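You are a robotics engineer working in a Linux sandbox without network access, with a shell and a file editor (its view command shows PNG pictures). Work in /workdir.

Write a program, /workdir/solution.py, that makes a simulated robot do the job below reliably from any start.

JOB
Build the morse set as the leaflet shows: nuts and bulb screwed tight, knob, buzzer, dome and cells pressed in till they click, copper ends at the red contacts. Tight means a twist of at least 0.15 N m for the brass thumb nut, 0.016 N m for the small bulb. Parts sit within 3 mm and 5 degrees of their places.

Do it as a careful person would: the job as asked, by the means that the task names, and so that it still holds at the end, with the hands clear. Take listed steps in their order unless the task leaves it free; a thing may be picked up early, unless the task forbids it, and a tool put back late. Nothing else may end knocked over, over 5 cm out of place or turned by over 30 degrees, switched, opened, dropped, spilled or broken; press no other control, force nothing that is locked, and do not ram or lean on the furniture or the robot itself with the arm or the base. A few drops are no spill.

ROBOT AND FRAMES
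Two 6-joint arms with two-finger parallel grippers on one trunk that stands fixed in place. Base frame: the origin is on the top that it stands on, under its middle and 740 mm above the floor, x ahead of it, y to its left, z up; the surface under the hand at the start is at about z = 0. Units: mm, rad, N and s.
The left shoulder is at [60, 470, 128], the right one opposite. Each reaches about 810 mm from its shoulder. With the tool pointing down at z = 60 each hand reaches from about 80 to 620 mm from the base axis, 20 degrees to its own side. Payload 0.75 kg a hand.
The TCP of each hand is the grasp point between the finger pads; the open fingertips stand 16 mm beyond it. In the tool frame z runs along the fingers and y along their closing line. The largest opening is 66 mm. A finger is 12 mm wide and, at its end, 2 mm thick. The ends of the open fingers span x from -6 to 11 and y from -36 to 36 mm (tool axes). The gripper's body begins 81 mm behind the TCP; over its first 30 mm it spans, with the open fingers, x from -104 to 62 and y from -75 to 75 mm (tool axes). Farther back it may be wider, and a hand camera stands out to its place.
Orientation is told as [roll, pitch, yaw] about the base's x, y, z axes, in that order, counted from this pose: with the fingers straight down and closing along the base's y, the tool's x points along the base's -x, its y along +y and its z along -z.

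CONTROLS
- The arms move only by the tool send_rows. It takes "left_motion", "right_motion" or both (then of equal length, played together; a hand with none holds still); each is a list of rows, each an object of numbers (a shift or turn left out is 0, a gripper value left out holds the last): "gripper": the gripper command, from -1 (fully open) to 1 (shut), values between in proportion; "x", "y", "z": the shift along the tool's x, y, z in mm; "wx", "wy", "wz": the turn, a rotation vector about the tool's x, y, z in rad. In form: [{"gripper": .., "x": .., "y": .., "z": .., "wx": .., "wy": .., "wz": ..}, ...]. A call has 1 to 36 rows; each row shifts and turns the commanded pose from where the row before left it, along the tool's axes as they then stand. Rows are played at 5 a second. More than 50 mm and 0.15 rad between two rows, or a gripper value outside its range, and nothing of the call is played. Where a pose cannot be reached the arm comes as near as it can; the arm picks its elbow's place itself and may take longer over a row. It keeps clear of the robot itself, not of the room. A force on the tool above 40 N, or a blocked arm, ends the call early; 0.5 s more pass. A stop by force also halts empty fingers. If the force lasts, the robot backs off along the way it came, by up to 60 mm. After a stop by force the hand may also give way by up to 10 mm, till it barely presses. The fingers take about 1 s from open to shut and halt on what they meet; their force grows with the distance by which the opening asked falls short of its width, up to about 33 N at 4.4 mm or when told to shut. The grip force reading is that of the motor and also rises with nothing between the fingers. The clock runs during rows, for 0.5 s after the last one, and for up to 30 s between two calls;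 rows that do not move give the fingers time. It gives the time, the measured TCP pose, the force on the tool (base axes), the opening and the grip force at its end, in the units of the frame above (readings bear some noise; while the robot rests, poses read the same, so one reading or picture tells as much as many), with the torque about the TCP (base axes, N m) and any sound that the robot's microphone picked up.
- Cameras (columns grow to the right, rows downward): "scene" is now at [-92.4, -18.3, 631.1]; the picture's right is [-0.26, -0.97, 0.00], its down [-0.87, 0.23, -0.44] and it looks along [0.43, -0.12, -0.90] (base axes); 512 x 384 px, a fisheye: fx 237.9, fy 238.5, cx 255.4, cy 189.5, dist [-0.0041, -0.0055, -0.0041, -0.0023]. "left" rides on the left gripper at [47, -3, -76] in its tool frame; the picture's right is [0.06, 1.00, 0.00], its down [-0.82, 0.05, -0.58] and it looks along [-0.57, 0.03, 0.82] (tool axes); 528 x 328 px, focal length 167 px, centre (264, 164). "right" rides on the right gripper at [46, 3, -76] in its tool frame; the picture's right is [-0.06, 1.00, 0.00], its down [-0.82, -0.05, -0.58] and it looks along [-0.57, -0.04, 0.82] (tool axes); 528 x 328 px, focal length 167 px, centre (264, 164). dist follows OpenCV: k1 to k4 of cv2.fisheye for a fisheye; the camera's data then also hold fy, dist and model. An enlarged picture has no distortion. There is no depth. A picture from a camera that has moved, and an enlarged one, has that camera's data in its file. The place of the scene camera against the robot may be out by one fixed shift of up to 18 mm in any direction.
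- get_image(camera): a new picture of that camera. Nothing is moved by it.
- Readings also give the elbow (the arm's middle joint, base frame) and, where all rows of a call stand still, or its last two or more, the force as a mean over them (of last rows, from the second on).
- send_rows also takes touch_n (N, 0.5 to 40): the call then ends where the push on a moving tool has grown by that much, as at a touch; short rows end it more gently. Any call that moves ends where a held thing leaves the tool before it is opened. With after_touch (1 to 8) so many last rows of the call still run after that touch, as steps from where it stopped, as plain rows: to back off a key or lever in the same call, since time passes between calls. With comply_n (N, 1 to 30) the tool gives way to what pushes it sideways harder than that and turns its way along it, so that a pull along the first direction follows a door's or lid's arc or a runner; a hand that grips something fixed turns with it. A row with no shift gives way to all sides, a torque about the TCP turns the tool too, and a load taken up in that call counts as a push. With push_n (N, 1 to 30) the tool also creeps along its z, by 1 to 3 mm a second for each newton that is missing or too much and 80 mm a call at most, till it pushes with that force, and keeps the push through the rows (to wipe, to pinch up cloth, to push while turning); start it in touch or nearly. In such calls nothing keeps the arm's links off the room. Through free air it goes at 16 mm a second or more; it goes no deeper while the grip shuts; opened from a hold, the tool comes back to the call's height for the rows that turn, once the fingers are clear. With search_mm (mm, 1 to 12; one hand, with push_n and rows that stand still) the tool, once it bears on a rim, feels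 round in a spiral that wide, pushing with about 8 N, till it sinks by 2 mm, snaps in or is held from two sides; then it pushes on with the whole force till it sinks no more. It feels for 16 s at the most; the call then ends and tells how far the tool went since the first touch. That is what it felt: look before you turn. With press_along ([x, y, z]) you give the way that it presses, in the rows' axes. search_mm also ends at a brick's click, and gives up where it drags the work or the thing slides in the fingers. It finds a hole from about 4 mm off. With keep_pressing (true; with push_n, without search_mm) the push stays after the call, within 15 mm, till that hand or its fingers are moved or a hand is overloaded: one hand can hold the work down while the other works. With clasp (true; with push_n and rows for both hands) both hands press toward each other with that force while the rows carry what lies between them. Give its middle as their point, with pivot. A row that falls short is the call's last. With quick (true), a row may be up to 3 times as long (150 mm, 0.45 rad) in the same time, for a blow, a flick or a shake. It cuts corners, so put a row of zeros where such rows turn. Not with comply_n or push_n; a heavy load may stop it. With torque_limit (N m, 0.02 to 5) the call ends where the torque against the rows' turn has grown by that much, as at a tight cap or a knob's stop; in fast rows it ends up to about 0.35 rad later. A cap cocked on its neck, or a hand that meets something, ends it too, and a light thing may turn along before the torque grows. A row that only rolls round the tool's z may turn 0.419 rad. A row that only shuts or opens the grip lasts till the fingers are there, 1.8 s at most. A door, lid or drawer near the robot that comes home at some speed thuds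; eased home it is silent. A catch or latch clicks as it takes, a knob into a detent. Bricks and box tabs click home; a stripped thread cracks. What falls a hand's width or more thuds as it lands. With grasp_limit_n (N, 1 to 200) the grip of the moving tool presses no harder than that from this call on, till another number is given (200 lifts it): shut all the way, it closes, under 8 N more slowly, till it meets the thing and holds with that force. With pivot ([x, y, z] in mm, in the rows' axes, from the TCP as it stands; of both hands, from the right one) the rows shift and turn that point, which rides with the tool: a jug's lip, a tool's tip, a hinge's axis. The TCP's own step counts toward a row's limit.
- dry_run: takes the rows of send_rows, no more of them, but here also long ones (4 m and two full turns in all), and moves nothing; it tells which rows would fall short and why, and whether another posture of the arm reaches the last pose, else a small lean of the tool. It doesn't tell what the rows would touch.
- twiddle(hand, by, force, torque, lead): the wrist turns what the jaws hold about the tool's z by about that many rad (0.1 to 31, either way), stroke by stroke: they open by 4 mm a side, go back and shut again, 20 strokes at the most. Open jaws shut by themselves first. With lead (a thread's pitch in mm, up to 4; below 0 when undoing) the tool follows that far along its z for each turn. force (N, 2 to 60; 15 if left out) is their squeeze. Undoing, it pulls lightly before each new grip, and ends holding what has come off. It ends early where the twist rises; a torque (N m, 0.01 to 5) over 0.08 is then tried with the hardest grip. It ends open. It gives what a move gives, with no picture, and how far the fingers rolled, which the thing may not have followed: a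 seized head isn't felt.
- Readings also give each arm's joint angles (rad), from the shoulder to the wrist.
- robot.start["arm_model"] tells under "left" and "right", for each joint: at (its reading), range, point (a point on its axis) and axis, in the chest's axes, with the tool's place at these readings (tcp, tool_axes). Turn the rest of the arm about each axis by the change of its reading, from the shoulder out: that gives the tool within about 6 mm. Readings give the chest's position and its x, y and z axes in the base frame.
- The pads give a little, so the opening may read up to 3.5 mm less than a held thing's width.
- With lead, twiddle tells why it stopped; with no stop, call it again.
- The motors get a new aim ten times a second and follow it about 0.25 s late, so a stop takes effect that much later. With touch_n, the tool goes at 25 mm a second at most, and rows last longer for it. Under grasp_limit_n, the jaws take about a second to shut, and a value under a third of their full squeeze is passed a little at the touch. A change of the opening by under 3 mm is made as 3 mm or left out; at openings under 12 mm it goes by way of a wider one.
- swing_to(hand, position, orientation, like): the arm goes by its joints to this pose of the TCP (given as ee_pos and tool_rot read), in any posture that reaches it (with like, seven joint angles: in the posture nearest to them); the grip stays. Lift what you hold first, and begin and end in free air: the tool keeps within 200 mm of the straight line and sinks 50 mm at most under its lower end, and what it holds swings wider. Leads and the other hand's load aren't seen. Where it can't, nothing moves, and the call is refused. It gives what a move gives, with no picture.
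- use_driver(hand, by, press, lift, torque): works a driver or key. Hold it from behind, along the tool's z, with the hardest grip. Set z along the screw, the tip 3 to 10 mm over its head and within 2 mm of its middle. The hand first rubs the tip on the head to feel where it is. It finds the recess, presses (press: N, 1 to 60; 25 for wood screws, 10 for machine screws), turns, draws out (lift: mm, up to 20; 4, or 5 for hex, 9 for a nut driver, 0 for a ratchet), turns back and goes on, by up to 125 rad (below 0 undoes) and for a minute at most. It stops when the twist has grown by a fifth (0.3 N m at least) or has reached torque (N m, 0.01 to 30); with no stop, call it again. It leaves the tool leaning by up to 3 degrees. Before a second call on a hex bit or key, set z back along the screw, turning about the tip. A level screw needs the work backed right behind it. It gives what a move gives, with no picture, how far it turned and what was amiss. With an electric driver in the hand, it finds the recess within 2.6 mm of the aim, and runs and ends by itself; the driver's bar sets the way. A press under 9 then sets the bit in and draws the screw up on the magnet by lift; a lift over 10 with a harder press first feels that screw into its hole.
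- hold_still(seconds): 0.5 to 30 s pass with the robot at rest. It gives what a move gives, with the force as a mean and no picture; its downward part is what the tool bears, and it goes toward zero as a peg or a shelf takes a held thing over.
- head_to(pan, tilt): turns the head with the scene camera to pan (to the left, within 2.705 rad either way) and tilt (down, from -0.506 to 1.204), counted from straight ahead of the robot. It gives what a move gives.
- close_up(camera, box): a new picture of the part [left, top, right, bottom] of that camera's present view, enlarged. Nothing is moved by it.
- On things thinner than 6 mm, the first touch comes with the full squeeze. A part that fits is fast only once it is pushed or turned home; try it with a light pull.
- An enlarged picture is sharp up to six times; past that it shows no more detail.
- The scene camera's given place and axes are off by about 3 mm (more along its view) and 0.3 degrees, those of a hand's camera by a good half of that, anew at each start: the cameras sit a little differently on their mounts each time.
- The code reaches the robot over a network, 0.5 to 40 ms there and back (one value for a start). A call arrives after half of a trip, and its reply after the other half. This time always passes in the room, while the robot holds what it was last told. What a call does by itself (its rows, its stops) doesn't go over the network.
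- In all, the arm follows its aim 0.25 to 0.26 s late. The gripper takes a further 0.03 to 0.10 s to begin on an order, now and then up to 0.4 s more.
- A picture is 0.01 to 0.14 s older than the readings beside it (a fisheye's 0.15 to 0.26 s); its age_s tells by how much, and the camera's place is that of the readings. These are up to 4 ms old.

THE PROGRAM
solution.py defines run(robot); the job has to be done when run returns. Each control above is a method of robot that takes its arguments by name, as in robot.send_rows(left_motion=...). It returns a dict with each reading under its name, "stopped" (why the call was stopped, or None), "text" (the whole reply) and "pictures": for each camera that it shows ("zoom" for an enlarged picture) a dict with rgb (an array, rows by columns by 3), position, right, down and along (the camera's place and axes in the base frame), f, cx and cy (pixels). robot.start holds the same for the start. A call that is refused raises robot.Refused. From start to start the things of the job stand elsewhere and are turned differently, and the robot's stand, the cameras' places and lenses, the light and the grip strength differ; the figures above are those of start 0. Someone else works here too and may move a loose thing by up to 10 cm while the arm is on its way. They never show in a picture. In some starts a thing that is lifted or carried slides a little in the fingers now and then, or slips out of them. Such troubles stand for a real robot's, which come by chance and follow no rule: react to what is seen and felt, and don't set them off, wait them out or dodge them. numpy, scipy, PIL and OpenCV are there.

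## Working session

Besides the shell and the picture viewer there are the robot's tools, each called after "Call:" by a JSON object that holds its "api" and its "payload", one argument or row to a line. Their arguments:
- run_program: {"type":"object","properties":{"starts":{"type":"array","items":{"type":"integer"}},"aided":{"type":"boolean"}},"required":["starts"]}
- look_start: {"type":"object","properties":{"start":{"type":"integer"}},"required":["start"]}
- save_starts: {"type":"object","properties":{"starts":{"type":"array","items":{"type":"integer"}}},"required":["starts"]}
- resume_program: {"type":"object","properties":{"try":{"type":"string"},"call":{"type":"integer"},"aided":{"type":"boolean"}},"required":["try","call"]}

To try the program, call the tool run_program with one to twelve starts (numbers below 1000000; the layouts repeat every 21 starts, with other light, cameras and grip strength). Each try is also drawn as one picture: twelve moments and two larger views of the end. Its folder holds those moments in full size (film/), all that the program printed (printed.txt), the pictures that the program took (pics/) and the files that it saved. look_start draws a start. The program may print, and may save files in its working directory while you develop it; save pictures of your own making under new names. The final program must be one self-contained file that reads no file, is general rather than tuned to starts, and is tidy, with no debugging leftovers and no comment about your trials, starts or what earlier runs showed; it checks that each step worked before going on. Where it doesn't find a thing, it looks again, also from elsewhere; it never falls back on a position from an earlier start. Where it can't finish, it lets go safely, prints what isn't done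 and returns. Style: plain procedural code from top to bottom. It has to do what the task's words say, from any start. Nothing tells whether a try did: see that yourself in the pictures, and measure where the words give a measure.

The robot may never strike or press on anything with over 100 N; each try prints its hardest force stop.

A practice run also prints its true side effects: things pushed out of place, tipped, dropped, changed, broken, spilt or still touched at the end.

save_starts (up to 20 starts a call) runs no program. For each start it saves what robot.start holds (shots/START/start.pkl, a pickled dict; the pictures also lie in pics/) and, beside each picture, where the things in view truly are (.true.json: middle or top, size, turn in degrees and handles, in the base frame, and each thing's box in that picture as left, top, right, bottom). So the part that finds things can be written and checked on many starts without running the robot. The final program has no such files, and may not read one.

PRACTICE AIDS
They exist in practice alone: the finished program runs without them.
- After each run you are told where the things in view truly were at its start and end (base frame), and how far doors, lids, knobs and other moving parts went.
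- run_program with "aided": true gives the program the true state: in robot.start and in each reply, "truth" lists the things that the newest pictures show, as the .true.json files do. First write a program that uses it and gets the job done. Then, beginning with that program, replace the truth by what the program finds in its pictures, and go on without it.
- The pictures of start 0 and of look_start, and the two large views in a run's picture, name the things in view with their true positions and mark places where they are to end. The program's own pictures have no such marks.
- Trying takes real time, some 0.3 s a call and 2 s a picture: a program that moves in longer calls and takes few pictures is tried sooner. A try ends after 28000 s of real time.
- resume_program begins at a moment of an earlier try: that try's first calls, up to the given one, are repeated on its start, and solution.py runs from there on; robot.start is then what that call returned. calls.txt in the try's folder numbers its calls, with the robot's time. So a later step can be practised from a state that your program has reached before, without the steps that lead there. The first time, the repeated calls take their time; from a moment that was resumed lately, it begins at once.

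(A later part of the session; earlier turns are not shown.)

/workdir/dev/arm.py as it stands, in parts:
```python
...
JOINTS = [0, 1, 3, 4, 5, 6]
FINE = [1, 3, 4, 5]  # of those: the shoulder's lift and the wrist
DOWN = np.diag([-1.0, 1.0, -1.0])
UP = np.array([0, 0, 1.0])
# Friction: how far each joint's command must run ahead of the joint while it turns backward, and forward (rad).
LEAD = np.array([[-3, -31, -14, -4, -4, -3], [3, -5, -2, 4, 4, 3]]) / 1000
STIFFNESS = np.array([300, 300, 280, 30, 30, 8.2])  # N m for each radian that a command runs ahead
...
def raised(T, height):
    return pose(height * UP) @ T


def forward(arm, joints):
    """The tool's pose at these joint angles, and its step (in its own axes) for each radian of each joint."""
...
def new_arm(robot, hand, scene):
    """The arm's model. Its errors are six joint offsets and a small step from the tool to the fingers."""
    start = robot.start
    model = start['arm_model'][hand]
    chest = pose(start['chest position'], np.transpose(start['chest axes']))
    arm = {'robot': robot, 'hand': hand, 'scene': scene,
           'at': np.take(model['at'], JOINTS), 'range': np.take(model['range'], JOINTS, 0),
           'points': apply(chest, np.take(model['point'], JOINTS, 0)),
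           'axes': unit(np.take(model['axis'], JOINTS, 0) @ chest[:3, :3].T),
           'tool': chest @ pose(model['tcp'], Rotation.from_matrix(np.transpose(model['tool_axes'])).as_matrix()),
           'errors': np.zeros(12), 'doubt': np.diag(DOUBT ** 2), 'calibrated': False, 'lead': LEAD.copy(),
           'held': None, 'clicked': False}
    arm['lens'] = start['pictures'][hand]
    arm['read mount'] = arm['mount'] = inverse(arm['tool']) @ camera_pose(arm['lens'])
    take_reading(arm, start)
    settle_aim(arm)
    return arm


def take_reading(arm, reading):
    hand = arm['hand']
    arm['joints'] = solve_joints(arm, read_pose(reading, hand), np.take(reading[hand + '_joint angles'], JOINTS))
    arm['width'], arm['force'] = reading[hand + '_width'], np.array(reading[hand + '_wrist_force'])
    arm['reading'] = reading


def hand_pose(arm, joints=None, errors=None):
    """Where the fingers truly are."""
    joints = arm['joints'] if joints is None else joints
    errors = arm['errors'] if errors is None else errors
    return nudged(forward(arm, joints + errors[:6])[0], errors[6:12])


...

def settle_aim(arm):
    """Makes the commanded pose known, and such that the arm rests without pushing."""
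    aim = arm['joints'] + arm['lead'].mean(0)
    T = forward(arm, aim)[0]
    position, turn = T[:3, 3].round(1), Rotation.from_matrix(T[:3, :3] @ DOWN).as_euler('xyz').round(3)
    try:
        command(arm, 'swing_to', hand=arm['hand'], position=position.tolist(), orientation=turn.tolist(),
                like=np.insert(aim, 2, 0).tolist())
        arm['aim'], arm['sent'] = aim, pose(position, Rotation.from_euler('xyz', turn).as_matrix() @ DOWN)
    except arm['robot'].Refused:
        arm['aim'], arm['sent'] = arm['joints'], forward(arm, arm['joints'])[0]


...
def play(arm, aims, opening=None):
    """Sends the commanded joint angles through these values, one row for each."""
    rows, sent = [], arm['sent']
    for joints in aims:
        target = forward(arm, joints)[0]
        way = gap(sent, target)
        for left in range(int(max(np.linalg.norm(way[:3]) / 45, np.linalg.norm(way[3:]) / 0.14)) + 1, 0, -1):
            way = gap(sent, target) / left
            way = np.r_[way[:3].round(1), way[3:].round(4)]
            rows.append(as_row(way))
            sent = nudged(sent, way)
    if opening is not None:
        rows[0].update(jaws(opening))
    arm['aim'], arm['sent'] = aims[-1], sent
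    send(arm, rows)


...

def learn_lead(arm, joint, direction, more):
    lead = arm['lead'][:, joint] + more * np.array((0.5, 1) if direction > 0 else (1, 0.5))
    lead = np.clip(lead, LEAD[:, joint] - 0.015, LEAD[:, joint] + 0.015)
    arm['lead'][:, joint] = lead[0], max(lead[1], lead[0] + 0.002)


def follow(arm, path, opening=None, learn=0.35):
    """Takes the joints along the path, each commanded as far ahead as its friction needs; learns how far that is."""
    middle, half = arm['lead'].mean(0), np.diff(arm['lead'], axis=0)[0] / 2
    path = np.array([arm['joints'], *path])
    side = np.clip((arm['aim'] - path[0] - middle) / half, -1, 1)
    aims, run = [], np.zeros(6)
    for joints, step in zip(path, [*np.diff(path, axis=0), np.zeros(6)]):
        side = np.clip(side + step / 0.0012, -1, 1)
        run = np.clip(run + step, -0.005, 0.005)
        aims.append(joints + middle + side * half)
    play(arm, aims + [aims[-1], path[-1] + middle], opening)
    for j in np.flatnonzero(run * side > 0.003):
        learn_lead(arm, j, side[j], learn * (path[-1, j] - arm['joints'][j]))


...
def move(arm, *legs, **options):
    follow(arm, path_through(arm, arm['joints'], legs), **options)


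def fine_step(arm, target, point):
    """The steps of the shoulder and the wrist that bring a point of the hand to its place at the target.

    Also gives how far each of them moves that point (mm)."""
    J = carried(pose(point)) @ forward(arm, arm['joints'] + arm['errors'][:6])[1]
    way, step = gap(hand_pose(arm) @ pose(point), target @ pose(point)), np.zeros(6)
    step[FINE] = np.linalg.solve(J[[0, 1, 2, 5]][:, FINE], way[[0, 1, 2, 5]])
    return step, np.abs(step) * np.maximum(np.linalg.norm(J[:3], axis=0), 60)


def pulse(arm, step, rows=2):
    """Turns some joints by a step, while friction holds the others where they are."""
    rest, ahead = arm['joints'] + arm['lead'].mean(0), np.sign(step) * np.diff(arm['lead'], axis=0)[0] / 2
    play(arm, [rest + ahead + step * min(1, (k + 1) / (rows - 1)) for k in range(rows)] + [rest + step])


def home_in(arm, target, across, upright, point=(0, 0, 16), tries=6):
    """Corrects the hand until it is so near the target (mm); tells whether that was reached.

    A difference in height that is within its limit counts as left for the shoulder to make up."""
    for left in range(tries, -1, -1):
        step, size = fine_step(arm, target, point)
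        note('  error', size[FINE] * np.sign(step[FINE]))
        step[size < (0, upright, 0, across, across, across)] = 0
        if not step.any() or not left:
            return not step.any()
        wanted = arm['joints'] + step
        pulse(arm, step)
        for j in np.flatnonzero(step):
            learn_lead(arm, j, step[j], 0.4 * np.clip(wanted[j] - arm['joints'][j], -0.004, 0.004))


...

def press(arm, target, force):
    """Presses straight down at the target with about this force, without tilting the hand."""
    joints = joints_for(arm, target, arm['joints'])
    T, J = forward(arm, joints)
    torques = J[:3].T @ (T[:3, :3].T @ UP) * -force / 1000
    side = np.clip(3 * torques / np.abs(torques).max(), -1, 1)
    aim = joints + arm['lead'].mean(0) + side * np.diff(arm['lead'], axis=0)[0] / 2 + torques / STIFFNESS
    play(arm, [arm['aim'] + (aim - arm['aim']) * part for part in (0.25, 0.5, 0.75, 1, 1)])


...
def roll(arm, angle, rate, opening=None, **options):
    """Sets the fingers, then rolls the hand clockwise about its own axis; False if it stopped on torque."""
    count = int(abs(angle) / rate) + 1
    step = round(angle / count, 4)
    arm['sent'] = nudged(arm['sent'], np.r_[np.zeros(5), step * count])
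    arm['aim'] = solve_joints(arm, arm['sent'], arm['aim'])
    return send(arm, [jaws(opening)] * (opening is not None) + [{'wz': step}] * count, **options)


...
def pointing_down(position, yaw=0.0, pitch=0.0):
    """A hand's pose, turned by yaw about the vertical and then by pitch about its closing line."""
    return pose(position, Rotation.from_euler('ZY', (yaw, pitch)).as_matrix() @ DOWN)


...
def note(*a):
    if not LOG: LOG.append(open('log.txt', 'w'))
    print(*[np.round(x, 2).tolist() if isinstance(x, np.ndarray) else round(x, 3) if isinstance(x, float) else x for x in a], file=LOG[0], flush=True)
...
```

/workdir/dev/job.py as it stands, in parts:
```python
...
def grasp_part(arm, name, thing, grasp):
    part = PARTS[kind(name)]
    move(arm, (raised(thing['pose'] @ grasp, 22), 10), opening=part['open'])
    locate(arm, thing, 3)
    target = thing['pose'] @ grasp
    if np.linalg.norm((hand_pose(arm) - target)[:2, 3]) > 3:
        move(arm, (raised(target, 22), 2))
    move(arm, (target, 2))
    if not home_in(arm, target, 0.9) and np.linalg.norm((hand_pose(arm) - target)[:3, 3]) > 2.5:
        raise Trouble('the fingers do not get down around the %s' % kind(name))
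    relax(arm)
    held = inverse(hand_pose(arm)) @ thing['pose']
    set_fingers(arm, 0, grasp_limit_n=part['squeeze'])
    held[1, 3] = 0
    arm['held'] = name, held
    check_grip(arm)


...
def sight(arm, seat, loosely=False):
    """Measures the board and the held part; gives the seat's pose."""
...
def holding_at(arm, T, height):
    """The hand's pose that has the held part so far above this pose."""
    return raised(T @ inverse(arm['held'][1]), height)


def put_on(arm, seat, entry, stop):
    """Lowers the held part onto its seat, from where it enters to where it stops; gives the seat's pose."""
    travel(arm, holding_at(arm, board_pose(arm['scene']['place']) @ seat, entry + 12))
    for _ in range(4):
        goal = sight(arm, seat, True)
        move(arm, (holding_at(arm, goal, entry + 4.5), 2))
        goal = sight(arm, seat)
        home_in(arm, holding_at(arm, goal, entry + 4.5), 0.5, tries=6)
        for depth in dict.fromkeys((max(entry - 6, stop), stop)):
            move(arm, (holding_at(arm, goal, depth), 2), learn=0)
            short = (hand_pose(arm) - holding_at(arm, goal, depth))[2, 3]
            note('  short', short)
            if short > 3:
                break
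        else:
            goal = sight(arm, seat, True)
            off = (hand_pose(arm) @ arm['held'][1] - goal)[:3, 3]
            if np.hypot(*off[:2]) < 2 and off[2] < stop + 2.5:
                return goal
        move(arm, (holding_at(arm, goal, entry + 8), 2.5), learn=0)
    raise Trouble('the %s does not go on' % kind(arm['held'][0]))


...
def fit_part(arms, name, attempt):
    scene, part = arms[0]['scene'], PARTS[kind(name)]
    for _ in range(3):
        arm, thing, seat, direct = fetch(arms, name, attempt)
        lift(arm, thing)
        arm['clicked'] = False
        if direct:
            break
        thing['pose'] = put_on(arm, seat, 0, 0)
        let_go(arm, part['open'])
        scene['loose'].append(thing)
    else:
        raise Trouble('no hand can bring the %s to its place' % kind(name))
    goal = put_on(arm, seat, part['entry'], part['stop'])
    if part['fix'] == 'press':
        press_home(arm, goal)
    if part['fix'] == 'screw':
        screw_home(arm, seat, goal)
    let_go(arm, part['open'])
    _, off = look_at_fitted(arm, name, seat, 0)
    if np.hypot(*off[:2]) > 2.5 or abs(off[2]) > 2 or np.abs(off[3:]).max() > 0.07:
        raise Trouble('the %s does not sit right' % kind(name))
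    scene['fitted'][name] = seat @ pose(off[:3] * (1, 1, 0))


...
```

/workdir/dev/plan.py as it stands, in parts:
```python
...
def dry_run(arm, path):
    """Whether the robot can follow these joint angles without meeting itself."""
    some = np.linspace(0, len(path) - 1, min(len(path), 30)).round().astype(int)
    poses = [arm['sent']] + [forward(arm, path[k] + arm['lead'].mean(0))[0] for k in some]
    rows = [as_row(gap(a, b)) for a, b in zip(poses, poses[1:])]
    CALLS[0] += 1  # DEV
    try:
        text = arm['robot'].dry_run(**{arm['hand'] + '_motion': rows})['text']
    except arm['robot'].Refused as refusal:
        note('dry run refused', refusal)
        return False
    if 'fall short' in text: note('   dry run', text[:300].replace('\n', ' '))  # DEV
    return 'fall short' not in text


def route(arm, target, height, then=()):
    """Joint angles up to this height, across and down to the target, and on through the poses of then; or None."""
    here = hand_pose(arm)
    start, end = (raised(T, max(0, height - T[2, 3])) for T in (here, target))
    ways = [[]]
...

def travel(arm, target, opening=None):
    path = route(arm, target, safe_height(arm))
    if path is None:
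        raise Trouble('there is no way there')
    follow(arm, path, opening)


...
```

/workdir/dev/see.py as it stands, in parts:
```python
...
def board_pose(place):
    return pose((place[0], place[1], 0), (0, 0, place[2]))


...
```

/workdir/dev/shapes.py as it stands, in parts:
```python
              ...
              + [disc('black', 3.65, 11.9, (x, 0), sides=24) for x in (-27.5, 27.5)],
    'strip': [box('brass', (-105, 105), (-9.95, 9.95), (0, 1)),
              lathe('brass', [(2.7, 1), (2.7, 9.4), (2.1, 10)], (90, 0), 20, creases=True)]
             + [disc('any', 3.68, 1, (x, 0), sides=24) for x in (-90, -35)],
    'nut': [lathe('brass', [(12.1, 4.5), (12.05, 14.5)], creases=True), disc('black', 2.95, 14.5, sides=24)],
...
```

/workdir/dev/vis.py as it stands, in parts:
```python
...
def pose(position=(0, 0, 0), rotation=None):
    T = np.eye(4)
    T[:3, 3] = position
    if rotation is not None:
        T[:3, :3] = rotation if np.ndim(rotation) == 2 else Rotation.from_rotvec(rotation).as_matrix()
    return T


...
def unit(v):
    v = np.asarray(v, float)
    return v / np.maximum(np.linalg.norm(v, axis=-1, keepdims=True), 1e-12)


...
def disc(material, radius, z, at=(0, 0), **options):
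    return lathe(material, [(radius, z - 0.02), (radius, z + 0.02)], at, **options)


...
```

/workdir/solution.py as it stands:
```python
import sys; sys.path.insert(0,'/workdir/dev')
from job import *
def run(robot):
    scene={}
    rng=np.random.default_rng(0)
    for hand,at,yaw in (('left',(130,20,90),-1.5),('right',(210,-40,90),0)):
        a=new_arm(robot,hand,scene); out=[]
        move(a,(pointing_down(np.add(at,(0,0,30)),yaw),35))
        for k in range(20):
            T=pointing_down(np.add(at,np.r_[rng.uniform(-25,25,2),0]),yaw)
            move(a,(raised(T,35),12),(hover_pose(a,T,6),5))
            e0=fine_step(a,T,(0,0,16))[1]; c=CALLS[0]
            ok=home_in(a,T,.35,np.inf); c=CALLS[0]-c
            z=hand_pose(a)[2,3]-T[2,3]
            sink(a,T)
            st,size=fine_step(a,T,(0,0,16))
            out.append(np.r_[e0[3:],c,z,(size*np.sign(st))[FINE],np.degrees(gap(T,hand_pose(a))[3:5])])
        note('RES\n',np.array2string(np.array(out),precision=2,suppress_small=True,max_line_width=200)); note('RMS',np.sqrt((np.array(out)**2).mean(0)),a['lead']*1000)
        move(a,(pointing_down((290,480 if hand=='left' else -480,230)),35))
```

Call:
{"api": "run_program", "payload": {
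  "starts": [1]
}}

```text
start 1: the program ran to its end; ended at 466 s after 228 calls; force stops 0; side effects: none; picture: runs/029_start1/film.png
truly, at the start (base frame, mm): morse board middle [183.0, -18.0, 20.0], turned -90.0 degrees; spacer block middle [233.0, 190.0, 10.0], turned 0.0 degrees; brass strip middle [165.0, 265.0, 21.0], turned 0.0 degrees; brass thumb nut middle [153.0, 189.0, 11.0], turned 90.0 degrees; brass thumb nut middle [107.0, 189.0, 11.0], turned 90.0 degrees; round cell middle [218.0, -271.0, 17.0], turned -92.0 degrees; round cell middle [215.0, -341.0, 17.0], turned 88.0 degrees; key knob middle [62.0, 189.0, 15.0], turned 90.0 degrees; buzzer middle [143.0, -263.0, 14.0], turned 88.0 degrees; lamp dome middle [140.0, -343.0, 23.0], turned 88.0 degrees; orange t-shirt middle [289.0, 547.0, 31.0], its own corners (two of the hem, then the upper outer ends) [[321.0, 558.0, 9.0], [295.0, 565.0, 1.0], [231.0, 633.0, 1.0], [316.0, 447.0, 2.0]], the middle of its top edge [245.0, 530.0, 2.0], 21% lying open; buzzer parts tray middle [167.0, -304.0, 7.0], turned -92.0 degrees; magnifying glass middle [630.0, 560.0, 9.0], turned -65.0 degrees; tape measure middle [650.0, -530.0, 33.0], turned -70.0 degrees; key parts tray middle [165.0, 225.0, 10.0], turned -90.0 degrees; morse set leaflet middle [415.0, -15.0, 133.0], turned -89.0 degrees
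truly, at the end (base frame, mm): morse board middle [183.0, -18.0, 20.0], turned -90.0 degrees; spacer block middle [233.0, 190.0, 10.0], turned 0.0 degrees; brass strip middle [165.0, 265.0, 21.0], turned 0.0 degrees; brass thumb nut middle [153.0, 189.0, 11.0], turned 90.0 degrees; brass thumb nut middle [107.0, 189.0, 11.0], turned 90.0 degrees; round cell middle [218.0, -271.0, 17.0], turned -92.0 degrees; round cell middle [215.0, -341.0, 17.0], turned 88.0 degrees; key knob middle [62.0, 189.0, 15.0], turned 90.0 degrees; buzzer middle [143.0, -263.0, 14.0], turned 88.0 degrees; lamp dome middle [140.0, -343.0, 23.0], turned 88.0 degrees; orange t-shirt middle [289.0, 547.0, 31.0], its own corners (two of the hem, then the upper outer ends) [[321.0, 558.0, 9.0], [295.0, 565.0, 1.0], [231.0, 633.0, 1.0], [316.0, 447.0, 2.0]], the middle of its top edge [245.0, 530.0, 2.0], 21% lying open; buzzer parts tray middle [167.0, -304.0, 7.0], turned -92.0 degrees; key parts tray middle [165.0, 225.0, 10.0], turned -90.0 degrees; tape measure middle [650.0, -530.0, 33.0], turned -70.0 degrees; magnifying glass middle [630.0, 560.0, 9.0], turned -65.0 degrees; offcut bin middle [620.0, -680.0, 63.0], turned -90.0 degrees
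```

```bash
cd /workdir; grep -A21 RES runs/029_start1/log.txt | cut -c1-220
```

```text
RES
 [[ 1.26  1.11  0.16  4.    6.4   1.41 -0.41 -0.64 -0.03  0.11 -0.  ]
 [ 2.43  0.34  0.13  6.    6.9  -1.31  0.11 -0.54 -0.07 -0.74  0.4 ]
 [ 0.54  1.36  0.12  1.    6.8   1.81 -1.33 -0.2   0.31  0.11  0.23]
 [ 0.43  0.16  0.28  3.    5.7   0.6   0.11  0.1   0.23 -0.23 -0.29]
 [ 0.83  1.02  0.02  2.    6.9   1.81 -0.41  0.02 -0.02 -0.06 -0.17]
 [ 1.21  0.19  0.27  6.    5.4   0.4  -0.52 -0.51 -0.32  0.   -0.  ]
 [ 0.21  0.22  0.16  0.    5.3   1.31  0.26 -0.27  0.16  0.   -0.17]
 [ 1.35  0.06  0.29  6.    6.2   1.52 -1.02 -0.6   0.14 -0.4   0.11]
 [ 0.05  0.01  0.06  0.    6.6   0.4   0.07 -0.71  0.05 -0.    0.11]
 [ 1.64  0.24  0.03  6.    6.1   2.01 -0.03 -0.13 -0.12 -0.57 -0.29]
 [ 0.52  0.78  0.1   6.    6.    0.6   0.08 -0.3  -0.37  0.11 -0.17]
 [ 1.17  0.23  0.35  4.    7.9   2.42  0.27 -0.24 -0.26 -0.   -0.11]
 [ 0.82  0.03  0.17  5.    5.8   0.71 -0.17 -0.64 -0.1  -0.4   0.  ]
 [ 0.16  0.15  0.2   0.    6.4  -0.4   0.27 -0.38 -0.21 -0.11  0.06]
 [ 0.55  0.86  0.11  5.    5.2  -0.6  -0.19 -0.43  0.02  0.   -0.06]
 [ 0.09  0.43  0.05  2.    7.    1.51 -0.36  0.42 -0.09 -0.23  0.  ]
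 [ 1.18  0.39  0.    6.    6.4   0.61 -0.52 -0.94 -0.25 -0.92  0.23]
 [ 1.3   1.82  0.11  1.    6.6   0.1  -0.22  0.24 -0.04 -0.29 -0.29]
 [ 0.77  1.14  0.16  4.    6.7  -1.11  0.22  0.27  0.16 -0.12  0.29]
 [ 0.54  0.25  0.02  1.    5.9  -0.5  -0.13  0.   -0.05 -0.23  0.06]]
RMS [1.03, 0.74, 0.17, 4.09, 6.34, 1.23, 0.46, 0.45, 0.18, 0.34, 0.19] [[-5.14, -31.36, -13.04, 4.38, -6.66, -9.86], [-2.26, -5.72, 0.52, 12.22, 1.13, -6.67]]
--
RES
 [[ 0.57  0.14  0.19  3.    5.7  -0.01 -0.29 -1.15  0.33  0.29  0.34]
 [ 0.42  0.4   0.04  5.    6.1   0.6  -0.34  0.23 -0.15 -0.    0.  ]
 [ 1.17  1.15  0.15  6.    6.    0.39 -1.84 -0.09 -0.09 -0.12  0.29]
 [ 1.54  0.5   0.14  2.    7.4  -0.2  -0.45  0.17  0.34  0.23  0.11]
 [ 0.07  0.5   0.12  6.    5.9   0.54 -1.81  2.99  0.27 -0.97  0.57]
 [ 2.47  1.28  0.04  2.    6.7   2.82 -0.15 -0.4   0.19 -0.17  0.4 ]
 [ 1.17  0.06  0.23  4.    7.3   3.22  0.45 -0.09  0.08 -0.4  -0.17]
 [ 0.71  0.68  0.07  2.    7.1   0.81 -0.1  -0.36  0.01 -0.   -0.11]
 [ 1.4   1.44  0.01  3.    5.2   0.8  -0.41 -0.49  0.03  0.11  0.  ]
 [ 0.7   0.91  0.05  6.    6.7   1.41 -0.16 -0.31  0.31 -0.46  0.57]
 [ 1.09  0.56  0.01  6.    6.3   1.81 -0.44 -0.58  0.16 -0.11  0.4 ]
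 [ 0.49  1.05  0.04  1.    6.1  -0.5   0.21 -0.42  0.1   0.    0.  ]
 [ 0.38  1.15  0.09  6.    6.8   2.    1.24  1.43 -0.11 -0.34 -0.4 ]
 [ 1.02  0.68  0.2   6.    5.8   0.71 -0.05  0.39  0.24  0.11 -0.23]
 [ 1.03  0.46  0.22  1.    6.3   1.11 -0.21 -0.07  0.32 -0.   -0.29]
 [ 0.29  1.97  0.02  1.    5.   -0.91 -0.22 -0.46  0.02 -0.    0.11]
 [ 1.    0.11  0.19  3.    5.5  -0.51  0.43 -1.16 -0.21  0.23  0.17]
 [ 1.16  0.59  0.38  6.    6.6   1.8  -1.44 -0.96  0.13 -0.11  0.4 ]
 [ 0.33  0.06  0.09  0.    7.5   1.81 -0.97  0.44 -0.05 -0.23 -0.  ]
 [ 0.6   0.1   0.07  5.    6.   -0.4  -0.32 -0.03  0.33  0.17  0.29]]
RMS [1.03, 0.86, 0.15, 4.24, 6.34, 1.4, 0.79, 0.9, 0.21, 0.3, 0.3] [[-0.82, -32.9, -11.43, -7.35, -11.21, 4.62], [1.7, -8.81, 5.09, 1.56, -3.49, 6.62]]
```

```bash
cd /workdir; grep -v "^ \[\|RES\|RMS" runs/029_start1/log.txt | awk '/error/{printf "%s %s %s %s\n",$2,$3,$4,$5} /send_rows/{if($4>8)print "--"}' | tr -d '[],' | paste -sd'|' | sed 's/|--|/\n/g' | sed -n '2,40p' | cut -c1-220
```

```text
6.21 1.26 1.11 -0.16|6.23 1.04 -0.22 -0.14|6.23 -0.39 0.3 -0.09|6.43 0.73 0.25 -0.18|6.43 0.05 0.02 -0.07
5.53 -2.43 0.34 0.13|6.24 -0.51 -0.54 0.1|6.44 -0.52 -0.43 0.1|6.64 -0.53 -0.34 0.1|6.74 -0.53 -0.35 0.1|6.91 1.37 0.21 -0.03|6.93 0.15 0.44 -0.07
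7.02 0.54 1.36 0.12|6.84 -0.34 -0.0 0.21
6.14 -0.43 -0.16 0.28|6.53 1.34 -0.51 0.24|6.63 0.13 0.72 0.17|5.74 0.09 -0.17 0.23
6.35 -0.83 -1.02 0.02|6.34 0.42 -0.5 0.02|6.95 -0.31 -0.22 -0.03
5.33 1.21 -0.19 -0.27|5.12 0.16 0.73 -0.19|5.13 0.5 -0.53 -0.28|5.3 -0.68 1.46 -0.19|5.32 0.07 0.7 -0.25|5.22 0.03 0.36 -0.24|5.43 0.12 -0.51 -0.37
5.33 0.21 -0.22 0.16
5.73 -1.35 -0.06 0.29|5.74 -0.6 -0.39 0.35|5.92 0.8 0.18 0.18|5.92 0.72 0.06 0.19|5.92 0.72 0.06 0.19|5.93 -0.43 0.41 0.1|6.24 -0.16 -1.09 0.08
6.64 -0.05 0.01 0.06
5.93 -1.64 0.24 -0.03|5.94 -0.51 0.04 -0.01|6.13 0.6 -0.48 -0.11|6.24 -0.81 -0.33 -0.47|6.24 0.3 -0.5 -0.38|6.31 0.28 1.32 -0.08|6.14 -0.07 -0.21 -0.17
6.14 0.52 -0.78 -0.1|6.14 0.57 -0.36 -0.11|6.43 -0.62 -0.3 -0.01|6.44 0.85 -0.78 -0.13|6.41 0.32 1.22 -0.09|5.93 0.91 -0.41 -0.13|6.03 -0.28 -0.1 -0.34
7.74 1.17 0.23 -0.35|7.71 -0.38 1.48 -0.21|7.84 0.15 0.36 -0.26|7.84 0.15 0.36 -0.26|7.94 0.17 0.26 -0.26
5.53 -0.82 -0.03 -0.17|5.32 0.09 0.47 -0.13|5.54 0.03 -1.09 -0.18|5.72 -0.01 0.65 -0.12|5.53 0.56 -1.01 -0.22|5.83 -0.17 0.18 -0.16
6.44 0.16 0.15 -0.2
5.04 0.55 -0.86 -0.11|4.91 0.24 1.2 -0.09|5.13 0.83 -0.26 -0.14|5.23 0.81 -0.17 -0.14|5.23 0.79 -0.04 -0.14|5.23 -0.03 0.02 -0.06
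6.83 -0.09 0.43 -0.05|6.64 -0.58 -0.95 -0.01|7.03 0.23 0.33 -0.2
6.04 -1.18 -0.39 -0.0|6.01 -0.56 1.51 -0.18|6.05 -0.72 -0.14 -0.16|6.15 -0.81 -0.26 -0.16|6.35 -0.35 -0.23 -0.2|6.35 -0.31 -0.46 -0.2|6.45 -0.41 -0.48 -0.19
6.55 -1.3 -1.82 0.11|6.64 0.11 -0.32 0.05
6.52 -0.77 1.14 -0.16|6.55 -0.35 -0.76 -0.33|6.51 -0.39 1.54 -0.32|6.64 0.11 0.31 -0.37|6.74 0.11 0.3 0.17
5.83 -0.54 -0.25 -0.02|5.93 -0.06 0.17 -0.05
--
5.53 0.57 0.14 0.19|5.74 0.49 -0.26 0.2|5.84 0.49 -0.27 0.2|5.73 -0.11 -0.05 0.25
5.73 -0.42 0.4 0.04|5.54 -0.23 -0.45 -0.1|5.64 -0.5 -0.31 -0.13|5.74 0.21 -0.41 -0.14|5.84 -0.61 -0.37 -0.12|6.13 -0.18 0.22 -0.28
5.81 -1.17 1.15 -0.15|5.93 -0.14 0.37 -0.23|5.93 -0.39 -0.62 -0.21|5.91 0.05 1.53 -0.18|6.24 -0.49 -0.68 -0.14|6.03 -0.25 0.43 -0.16|6.03 -0.97 -0.47 -0.17
7.13 -1.54 0.5 0.14|7.34 -0.24 -0.45 0.15|7.44 -0.34 0.08 0.27
5.32 0.07 0.5 0.12|5.13 -0.45 -0.43 0.16|5.34 0.53 -0.93 -0.05|5.54 0.24 -0.79 -0.02|5.64 0.31 -0.67 -0.03|5.74 0.5 -0.52 -0.04|5.88 -1.33 1.86 0.1
6.6 2.47 1.28 -0.04|6.72 -1.61 -0.44 0.31|6.74 -0.25 -0.1 0.25
7.04 1.17 0.06 -0.23|6.72 -1.27 0.35 -0.12|7.14 0.36 0.17 0.09|7.24 0.36 0.16 0.09|7.34 0.31 0.02 0.09
6.75 -0.71 -0.68 0.07|6.95 -0.53 -0.53 0.18|7.15 0.07 -0.34 -0.0
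5.3 -1.4 1.44 -0.01|5.22 -0.27 0.47 0.02|5.23 -0.24 0.38 0.02|5.23 -0.17 0.19 0.02
6.45 0.7 -0.91 0.05|6.61 -0.21 1.41 0.2|6.55 -0.25 -1.1 0.2|6.74 -0.84 -0.07 0.32|6.74 -0.84 -0.07 0.32|6.84 1.32 -0.05 0.41|6.74 -0.62 -0.1 0.23
5.73 1.09 0.56 0.01|5.74 0.09 -1.37 -0.01|6.13 0.0 0.75 -0.0|6.13 -0.59 0.18 0.17|6.23 -0.59 0.18 0.17|6.23 -0.59 0.18 0.17|6.33 -0.59 0.17 0.17
5.84 0.49 -1.05 -0.04|6.14 0.27 -0.35 -0.02
6.41 0.38 1.15 0.09|6.72 0.19 0.85 0.05|6.64 0.03 -0.82 0.12|6.74 -0.01 -0.7 -0.0|6.7 0.08 1.62 -0.0|6.95 0.16 -0.77 -0.01|6.83 1.03 0.43 -0.08
5.22 -1.02 0.68 0.2|5.43 0.26 -1.32 0.22|5.42 0.4 0.79 0.15|5.63 -0.08 -0.99 0.19|5.63 -0.16 0.46 0.2|5.73 -0.07 0.48 0.19|5.83 -0.04 0.38 0.19
5.94 -1.03 -0.46 0.22|6.34 0.02 0.22 0.25
5.04 -0.29 -1.97 0.02|5.02 -0.3 0.32 0.08
5.73 1.0 0.11 -0.19|5.73 0.9 0.08 -0.19|5.43 -0.49 -0.12 -0.21|5.53 -0.08 -0.1 -0.24
6.34 1.16 -0.59 0.38|6.44 0.52 0.0 0.08|6.43 0.46 0.19 -0.04|6.53 0.46 0.18 -0.04|6.53 0.35 0.18 -0.03|6.64 0.35 0.17 -0.03|6.62 -1.5 0.18 0.13
```

```bash
cd /workdir; python - <<'EOF'
s=open('/workdir/dev/arm.py').read()
s=s.replace("way[3:].round(4)","way[3:].round(3)").replace("round(angle / count, 4)","round(angle / count, 3)")
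s=s.replace("pulse(arm, step)\n","pulse(arm, 0.7 * step)\n").replace("LEAD = np.array([[-3, -31, -14, -4, -4, -3], [3, -5, -2, 4, 4, 3]])","LEAD = np.array([[-3, -31, -14, -3, -3, -3], [3, -5, -2, 3, 3, 3]])")
s=s.replace("0.4 * np.clip(wanted[j] - arm['joints'][j], -0.004, 0.004)","0.25 * np.clip(wanted[j] - arm['joints'][j], -0.004, 0.004)")
open('/workdir/dev/arm.py','w').write(s)
s=open('/workdir/solution.py').read()
s=s.replace("home_in(a,T,.35,np.inf)","home_in(a,T,.45,np.inf)").replace("np.degrees(gap(T,hand_pose(a))[3:5])","a['lead'].mean(0)*1000")
open('/workdir/solution.py','w').write(s)
EOF
```

```text
(no output)
```

Call:
{"api": "run_program", "payload": {
  "starts": [1]
}}

```text
start 1: the program ran to its end; ended at 432 s after 198 calls; force stops 0; side effects: none; picture: runs/030_start1/film.png
truly, at the start (base frame, mm): morse board middle [183.0, -18.0, 20.0], turned -90.0 degrees; spacer block middle [233.0, 190.0, 10.0], turned 0.0 degrees; brass strip middle [165.0, 265.0, 21.0], turned 0.0 degrees; brass thumb nut middle [153.0, 189.0, 11.0], turned 90.0 degrees; brass thumb nut middle [107.0, 189.0, 11.0], turned 90.0 degrees; round cell middle [218.0, -271.0, 17.0], turned -92.0 degrees; round cell middle [215.0, -341.0, 17.0], turned 88.0 degrees; key knob middle [62.0, 189.0, 15.0], turned 90.0 degrees; buzzer middle [143.0, -263.0, 14.0], turned 88.0 degrees; lamp dome middle [140.0, -343.0, 23.0], turned 88.0 degrees; orange t-shirt middle [289.0, 547.0, 31.0], its own corners (two of the hem, then the upper outer ends) [[321.0, 558.0, 9.0], [295.0, 565.0, 1.0], [231.0, 633.0, 1.0], [316.0, 447.0, 2.0]], the middle of its top edge [245.0, 530.0, 2.0], 21% lying open; buzzer parts tray middle [167.0, -304.0, 7.0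], turned -92.0 degrees; magnifying glass middle [630.0, 560.0, 9.0], turned -65.0 degrees; tape measure middle [650.0, -530.0, 33.0], turned -70.0 degrees; key parts tray middle [165.0, 225.0, 10.0], turned -90.0 degrees; morse set leaflet middle [415.0, -15.0, 133.0], turned -89.0 degrees
truly, at the end (base frame, mm): morse board middle [183.0, -18.0, 20.0], turned -90.0 degrees; spacer block middle [233.0, 190.0, 10.0], turned 0.0 degrees; brass strip middle [165.0, 265.0, 21.0], turned 0.0 degrees; brass thumb nut middle [153.0, 189.0, 11.0], turned 90.0 degrees; brass thumb nut middle [107.0, 189.0, 11.0], turned 90.0 degrees; round cell middle [218.0, -271.0, 17.0], turned -92.0 degrees; round cell middle [215.0, -341.0, 17.0], turned 88.0 degrees; key knob middle [62.0, 189.0, 15.0], turned 90.0 degrees; buzzer middle [143.0, -263.0, 14.0], turned 88.0 degrees; lamp dome middle [140.0, -343.0, 23.0], turned 88.0 degrees; orange t-shirt middle [289.0, 547.0, 31.0], its own corners (two of the hem, then the upper outer ends) [[321.0, 558.0, 9.0], [295.0, 565.0, 1.0], [231.0, 633.0, 1.0], [316.0, 447.0, 2.0]], the middle of its top edge [245.0, 530.0, 2.0], 21% lying open; buzzer parts tray middle [167.0, -304.0, 7.0], turned -92.0 degrees; key parts tray middle [165.0, 225.0, 10.0], turned -90.0 degrees; tape measure middle [650.0, -530.0, 33.0], turned -70.0 degrees; magnifying glass middle [630.0, 560.0, 9.0], turned -65.0 degrees; offcut bin middle [620.0, -680.0, 63.0], turned -90.0 degrees
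```

```bash
cd /workdir; grep -A21 RES runs/030_start1/log.txt | cut -c1-220
```

```text
RES
 [[  1.13   0.7    0.03   6.     3.6    1.21  -0.91  -0.13   0.14   1.04 -19.18  -7.41   0.69   1.09   1.46]
 [  1.08   0.26   0.02   3.     7.2    0.7   -0.05  -0.9   -0.06   0.12 -18.93  -6.92   0.11   0.74   0.09]
 [  0.88   0.66   0.09   1.     6.6    1.2    0.36   0.59   0.26   0.77 -18.02  -7.86   0.58   0.71   1.62]
 [  1.97   0.87   0.13   6.     7.     2.11   0.2    0.09   0.16  -0.48 -18.41  -6.42  -0.51   3.     0.04]
 [  1.16   0.84   0.3    2.     6.7   -0.    -0.29  -1.35   0.33  -0.48 -17.55  -7.19  -1.37   2.16   0.04]
 [  0.48   0.14   0.22   4.     5.8    0.7   -0.2   -0.2   -0.16  -0.25 -16.62  -8.47   0.42   3.47  -0.55]
 [  1.16   1.99   0.26   1.     4.9   -0.3   -0.21  -0.73  -0.22   0.19 -16.75  -9.23   0.3    1.82  -1.01]
 [  0.08   0.68   0.17   3.     5.1   -1.71  -0.79  -0.44   0.24  -0.12 -17.8   -7.7    1.1    1.41  -0.75]
 [  0.74   0.33   0.01   6.     5.9    1.     0.26   0.64   0.16  -0.34 -17.89  -7.47   0.21   1.9   -1.09]
 [  0.65   1.89   0.12   4.     6.9    2.11  -0.31   0.58  -0.03  -0.4  -16.93  -8.53   0.5    0.99  -1.73]
 [  1.11   0.16   0.15   1.     5.4   -0.51  -0.29   1.23   0.2   -0.74 -17.3   -8.57  -0.17   1.19  -1.63]
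 [  0.25   0.28   0.03   0.     5.5   -0.3   -0.54  -0.53   0.11  -0.5  -17.11  -9.33  -0.17   2.47  -1.07]
 [  0.26   0.33   0.04   0.     4.6    1.1   -0.6    1.29  -0.01  -0.77 -17.96  -9.26  -0.17   2.75  -1.68]
 [  0.59   0.97   0.     2.     6.5    0.81  -0.39  -0.45   0.1   -0.75 -18.17  -8.67   0.36   2.74  -1.64]
 [  0.02   0.29   0.06   0.     5.3    1.61  -0.17   0.19  -0.04  -0.8  -18.37  -9.01   0.36   3.48  -1.88]
 [  0.27   0.52   0.08   1.     6.3    2.31  -0.14   0.05   0.07  -1.11 -18.78  -7.8    0.36   3.28  -2.47]
 [  0.25   0.83   0.03   6.     5.9    0.3    0.38   0.68  -0.1   -0.62 -17.98  -8.95   0.48   3.44  -1.73]
 [  0.63   0.55   0.23   1.     4.6    1.51   0.01   0.01  -0.18  -0.39 -18.86  -9.08   0.71   3.99  -2.37]
 [  0.86   0.12   0.2    1.     8.1    0.6   -0.83  -0.58   0.02  -0.1  -18.19  -8.08   1.31   2.43  -2.77]
 [  0.18   0.87   0.04   1.     2.4   -0.4   -0.28  -0.21   0.08  -0.02 -18.88  -8.07   1.31   4.19  -2.45]]
RMS [0.84, 0.83, 0.14, 3.23, 5.86, 1.22, 0.44, 0.67, 0.16, 0.59, 18.0, 8.24, 0.69, 2.59, 1.61] [[-1.5, -31.59, -13.97, -3.9, -0.24, -3.93], [1.46, -6.17, -2.17, 6.53, 8.62, -0.96]]
--
RES
 [[  1.3    0.46   0.3    6.     6.5   -0.21  -1.42  -0.52  -0.05   0.63 -18.82  -7.35   2.87  -0.18  -0.73]
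 [  0.33   0.05   0.21   0.     6.7    1.51  -0.54  -0.87  -0.19   0.63 -18.76  -6.81   3.03  -0.88  -0.73]
 [  0.33   0.53   0.15   3.     6.5    0.1   -1.02   0.12   0.08   0.77 -18.7   -6.46   3.03   0.76   0.15]
 [  0.87   0.43   0.04   5.     6.8    1.51  -0.32  -1.25   0.03   0.24 -18.99  -5.35  -0.41  -0.88  -0.93]
 [  1.3    0.37   0.01   2.     2.4    0.71   0.22  -0.55   0.28   0.04 -18.99  -6.27  -1.68   1.39  -1.3 ]
 [  0.4    0.31   0.26   0.     6.2    0.5    0.43   1.23   0.26   0.35 -18.92  -6.21  -1.68   1.64   0.38]
 [  1.52   1.02   0.1    1.     6.8    0.7    0.58  -0.42   0.18   0.62 -18.53  -6.09  -1.04   2.79   1.28]
 [  1.27   0.07   0.43   1.     2.9    1.13  -0.14  -2.19   0.44  -0.12 -18.84  -6.54  -1.6    3.26   1.87]
 [  0.65   0.23   0.19   6.     4.2    0.     0.13  -0.18  -0.25  -0.23 -17.82  -7.38   0.02   4.7    0.89]
 [  0.09   0.05   0.11   0.     5.7    1.     0.36   0.7   -0.22  -0.03 -18.16  -7.15   0.02   4.3    0.74]
 [  0.93   0.24   0.09   2.     6.4    1.11   0.1   -1.     0.11   0.09 -17.61  -7.72   0.41   4.84   1.36]
 [  0.85   0.43   0.08   3.     5.2    0.01   0.17  -1.59   0.1   -0.19 -17.23  -7.5    0.64   6.14   1.22]
 [  0.87   0.9    0.05   2.     3.8   -0.2    0.    -0.21  -0.24  -0.16 -16.53  -9.45   0.68   8.08   1.07]
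 [  1.12   1.75   0.21   4.     3.2    1.51  -0.48   0.36  -0.14  -0.65 -17.11 -11.13   0.44   6.07  -0.59]
 [  0.02   1.03   0.     6.     6.5    2.92  -0.13  -0.24   0.07  -0.44 -17.23  -9.95   0.44   9.6   -0.11]
 [  0.07   1.32   0.06   4.     5.1    0.21  -0.62  -2.38   0.23  -0.61 -16.51 -11.3    0.92  11.07  -0.13]
 [  0.91   1.88   0.25   6.     4.     0.79  -1.48  -0.59  -0.19  -0.23 -16.88 -12.59   0.34   9.07  -0.45]
 [  0.51   1.35   0.28   1.     8.7    0.8   -0.43   0.05  -0.2   -0.06 -16.57 -10.72   0.68   8.16  -1.4 ]
 [  0.35   0.72   0.27   6.     4.3   -1.11   0.47  -0.37   0.26  -0.64 -16.19 -12.33   1.05   7.87  -1.15]
 [  0.69   0.71   0.18   5.     6.1   -0.4    0.04  -0.26   0.3   -0.52 -16.17 -11.73   0.47   7.81  -0.17]]
RMS [0.84, 0.88, 0.2, 3.84, 5.63, 1.07, 0.61, 1.0, 0.21, 0.44, 17.76, 8.81, 1.42, 5.98, 0.96] [[-1.94, -29.78, -16.58, -3.73, 3.01, -1.24], [0.9, -2.56, -6.89, 4.67, 12.6, 0.9]]
```

```bash
cd /workdir; cat > solution.py <<'EOF'
import sys; sys.path.insert(0,'/workdir/dev')
from job import *
def run(robot):
    scene={}
    rng=np.random.default_rng(0)
    for hand,at,yaw in (('left',(130,20,90),-1.5),('right',(210,-40,90),0)):
        a=new_arm(robot,hand,scene); out=[]
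        move(a,(pointing_down(np.add(at,(0,0,30)),yaw),35))
        rad=unit(np.r_[np.subtract(at,a['points'][0])[:2],0]); A=np.array([rad,np.cross(UP,rad),UP])
        for k in range(24):
            T=pointing_down(np.add(at,np.r_[rng.uniform(-25,25,2),0]),yaw)
            settle_aim(a)
            move(a,(raised(T,35),12),(raised(T,10),5)); r=[A@(hand_pose(a)-T)[:3,3]-10*UP]
            move(a,(T,2),learn=0.2); r.append(A@(hand_pose(a)-T)[:3,3])
            move(a,(raised(T,6),2),(T,2),learn=0.2); r.append(A@(hand_pose(a)-T)[:3,3])
            move(a,(raised(T,6),2),(T,1),learn=0.2); r.append(A@(hand_pose(a)-T)[:3,3])
            out.append(np.r_[np.ravel(r),a['lead'].mean(0)*1000])
        out=np.array(out); note('RES mean',out.mean(0)); note('RES sd',out.std(0)); note('RES',a['lead']*1000)
        move(a,(pointing_down((290,480 if hand=='left' else -480,230)),35))
EOF
```

```text
(no output)
```

Call:
{"api": "run_program", "payload": {
  "starts": [1]
}}

```text
start 1: the program ran to its end; ended at 703 s after 246 calls; force stops 0; side effects: none; picture: runs/031_start1/film.png
truly, at the start (base frame, mm): morse board middle [183.0, -18.0, 20.0], turned -90.0 degrees; spacer block middle [233.0, 190.0, 10.0], turned 0.0 degrees; brass strip middle [165.0, 265.0, 21.0], turned 0.0 degrees; brass thumb nut middle [153.0, 189.0, 11.0], turned 90.0 degrees; brass thumb nut middle [107.0, 189.0, 11.0], turned 90.0 degrees; round cell middle [218.0, -271.0, 17.0], turned -92.0 degrees; round cell middle [215.0, -341.0, 17.0], turned 88.0 degrees; key knob middle [62.0, 189.0, 15.0], turned 90.0 degrees; buzzer middle [143.0, -263.0, 14.0], turned 88.0 degrees; lamp dome middle [140.0, -343.0, 23.0], turned 88.0 degrees; orange t-shirt middle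 [289.0, 547.0, 31.0], its own corners (two of the hem, then the upper outer ends) [[321.0, 558.0, 9.0], [295.0, 565.0, 1.0], [231.0, 633.0, 1.0], [316.0, 447.0, 2.0]], the middle of its top edge [245.0, 530.0, 2.0], 21% lying open; buzzer parts tray middle [167.0, -304.0, 7.0], turned -92.0 degrees; magnifying glass middle [630.0, 560.0, 9.0], turned -65.0 degrees; tape measure middle [650.0, -530.0, 33.0], turned -70.0 degrees; key parts tray middle [165.0, 225.0, 10.0], turned -90.0 degrees; morse set leaflet middle [415.0, -15.0, 133.0], turned -89.0 degrees
truly, at the end (base frame, mm): morse board middle [183.0, -18.0, 20.0], turned -90.0 degrees; spacer block middle [233.0, 190.0, 10.0], turned 0.0 degrees; brass strip middle [165.0, 265.0, 21.0], turned 0.0 degrees; brass thumb nut middle [153.0, 189.0, 11.0], turned 90.0 degrees; brass thumb nut middle [107.0, 189.0, 11.0], turned 90.0 degrees; round cell middle [218.0, -271.0, 17.0], turned -92.0 degrees; round cell middle [215.0, -341.0, 17.0], turned 88.0 degrees; key knob middle [62.0, 189.0, 15.0], turned 90.0 degrees; buzzer middle [143.0, -263.0, 14.0], turned 88.0 degrees; lamp dome middle [140.0, -343.0, 23.0], turned 88.0 degrees; orange t-shirt middle [289.0, 547.0, 31.0], its own corners (two of the hem, then the upper outer ends) [[321.0, 558.0, 9.0], [295.0, 565.0, 1.0], [231.0, 633.0, 1.0], [316.0, 447.0, 2.0]], the middle of its top edge [245.0, 530.0, 2.0], 21% lying open; buzzer parts tray middle [167.0, -304.0, 7.0], turned -92.0 degrees; key parts tray middle [165.0, 225.0, 10.0], turned -90.0 degrees; tape measure middle [650.0, -530.0, 33.0], turned -70.0 degrees; magnifying glass middle [630.0, 560.0, 9.0], turned -65.0 degrees; offcut bin middle [620.0, -680.0, 63.0], turned -90.0 degrees
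```

```bash
cd /workdir; grep RES runs/031_start1/log.txt | cut -c1-220
```

```text
RES mean [0.26, -0.07, 0.45, -0.12, -0.08, -0.19, -0.18, -0.09, -0.39, -0.17, 0.12, -0.35, -0.29, -18.28, -7.34, 0.39, -0.17, 0.22]
RES sd [0.77, 0.77, 0.65, 0.87, 0.54, 0.95, 0.57, 0.58, 0.81, 0.68, 0.37, 0.59, 0.37, 0.41, 0.68, 0.11, 0.92, 0.92]
RES [[-1.49, -30.68, -13.85, -2.36, -2.33, -1.96], [0.88, -4.36, -1.93, 3.32, 3.27, 0.27]]
RES mean [0.14, 0.01, -0.05, 0.11, -0.08, 0.2, -0.11, -0.33, -0.15, -0.17, -0.11, -0.21, -0.4, -17.8, -7.43, 0.01, -0.03, -0.34]
RES sd [0.66, 0.77, 0.55, 0.61, 0.55, 0.72, 0.64, 0.5, 0.47, 0.66, 0.37, 0.67, 0.26, 0.67, 0.93, 0.21, 0.75, 0.82]
RES [[-1.78, -30.86, -14.11, -2.33, -1.42, 0.63], [0.77, -4.71, -1.55, 3.01, 3.79, 2.83]]
```

```bash
cd /workdir
python - <<'EOF'
s=open('/workdir/dev/arm.py').read()
a=s.index("def fine_step("); b=s.index("def press(")
s=s[:a]+'''def miss(arm, target):
    """How far the hand is beside the target, and how far above it."""
    error = hand_pose(arm)[:3, 3] - target[:3, 3]
    note('  error', error)
    return np.hypot(*error[:2]), error[2]


def home_in(arm, target, across, upright, tries=3):
    """Corrects the hand's place until it is so near the target (mm), or the tries are used up."""
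    for _ in range(tries):
        beside, above = miss(arm, target)
        if beside < across and abs(above) < upright:
            break
        move(arm, (target, 1.5), learn=0)


'''+s[b:]
s=s.replace("FINE = [1, 3, 4, 5]  # of those: the shoulder's lift and the wrist\n","")
s=s.replace("LEAD = np.array([[-3, -31, -14, -3, -3, -3], [3, -5, -2, 3, 3, 3]])","LEAD = np.array([[-2, -31, -14, -3, -3, -2], [1.5, -4.5, -2, 3, 3, 2]])")
s=s.replace("def follow(arm, path, opening=None, learn=0.35)","def follow(arm, path, opening=None, learn=0.25)")
a=s.index("def learn_lead("); b=s.index("def follow(")
s=s[:a]+s[b:]
s=s.replace("""        learn_lead(arm, j, side[j], learn * (path[-1, j] - arm['joints'][j]))
""","""        arm['lead'][:, j] += learn * (path[-1, j] - arm['joints'][j]) * np.array((0.7, 1) if side[j] > 0 else (1, 0.7))
    arm['lead'] = np.clip(arm['lead'], LEAD - 0.015, LEAD + 0.015)
    arm['lead'][1] = np.maximum(arm['lead'][1], arm['lead'][0] + 0.002)
""")
s=s.replace('''def settle_aim(arm):
    """Makes the commanded pose known, and such that the arm rests without pushing."""''','''def settle_aim(arm):
    """Makes the commanded pose known, and such that the arm rests without pushing; False if that is refused."""''')
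s=s.replace('''        arm['aim'], arm['sent'] = aim, pose(position, Rotation.from_euler('xyz', turn).as_matrix() @ DOWN)
    except arm['robot'].Refused:
        arm['aim'], arm['sent'] = arm['joints'], forward(arm, arm['joints'])[0]
''','''    except arm['robot'].Refused as refusal:
        note('REFUSED', refusal)
        return False
    arm['aim'], arm['sent'] = aim, pose(position, Rotation.from_euler('xyz', turn).as_matrix() @ DOWN)
    return True


def after_stop(arm):
    if not settle_aim(arm):
        arm['aim'], arm['sent'] = arm['joints'], forward(arm, arm['joints'])[0]
''')
s=s.replace("""    take_reading(arm, start)
    settle_aim(arm)""","""    take_reading(arm, start)
    after_stop(arm)""").replace("""            settle_aim(arm)
            if 'torque'""","""            after_stop(arm)
            if 'torque'""")
open('/workdir/dev/arm.py','w').write(s)

s=open('/workdir/dev/plan.py').read()
s=s.replace("""def travel(arm, target, opening=None):
""","""def travel(arm, target, opening=None):
    settle_aim(arm)
""")
open('/workdir/dev/plan.py','w').write(s)

s=open('/workdir/dev/shapes.py').read()
s=s.replace("(-105, 105), (-9.95, 9.95), (0, 1))","(-104.8, 104.8), (-9.7, 9.7), (0.3, 1))")
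s=s.replace("disc('any', 3.68, 1, (x, 0), sides=24)","disc('any', 3.68, 1, (x, 0), sides=24, trust=3)")
open('/workdir/dev/shapes.py','w').write(s)

s=open('/workdir/dev/job.py').read()
s=s.replace("""    if np.linalg.norm((hand_pose(arm) - target)[:2, 3]) > 3:
        move(arm, (raised(target, 22), 2))
    move(arm, (target, 2))
    if not home_in(arm, target, 0.9) and np.linalg.norm((hand_pose(arm) - target)[:3, 3]) > 2.5:
""","""    move(arm, (raised(target, 19), 2), (target, 2), learn=0)
    home_in(arm, target, 1.0, 1.2)
    if np.hypot(*miss(arm, target)) > 3:
""")
a=s.index("    travel(arm, holding_at(arm, board_pose"); b=s.index("        else:\n            goal = sight(arm, seat, True)")
s=s[:a]+"""    travel(arm, holding_at(arm, board_pose(arm['scene']['place']) @ seat, entry + 12))
    for _ in range(6):
        goal = sight(arm, seat, True)
        move(arm, (holding_at(arm, goal, entry + 5.5), 1.5))
        goal = sight(arm, seat)
        for depth in dict.fromkeys((max(entry - 6, stop), stop)):
            move(arm, (holding_at(arm, goal, max(entry + 2.5, depth)), 1.2), (holding_at(arm, goal, depth), 1.5), learn=0) if depth >= entry - 6 else move(arm, (holding_at(arm, goal, depth), 2), learn=0)
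            if miss(arm, holding_at(arm, goal, depth))[1] > 3:
                break
"""+s[b:]
s=s.replace("move(arm, (holding_at(arm, goal, entry + 8), 2.5), learn=0)","move(arm, (holding_at(arm, goal, entry + 11), 2.5), learn=0)")
s=s.replace("abs(off[2]) > 2 or","abs(off[2]) > 2.9 or")
open('/workdir/dev/job.py','w').write(s)
EOF
cat > solution.py <<'EOF'
import sys; sys.path.insert(0,'/workdir/dev')
from job import *
EOF
cat > tmp/lg.sh <<'EOF'
#!/bin/bash
# lg.sh RUN FROM_PATTERN [N]: compact log
f=$(ls -d /workdir/runs/$1*|head -1)/log.txt
sed -n "/$2/,\$p" $f | grep -v "snap\|  errors\|swing_to" | sed 's/ sd \[.*//; s/send_rows //; s/, /,/g' | cut -c1-150 | head -${3:-150}
EOF
chmod +x tmp/lg.sh
```

```text
(no output)
```

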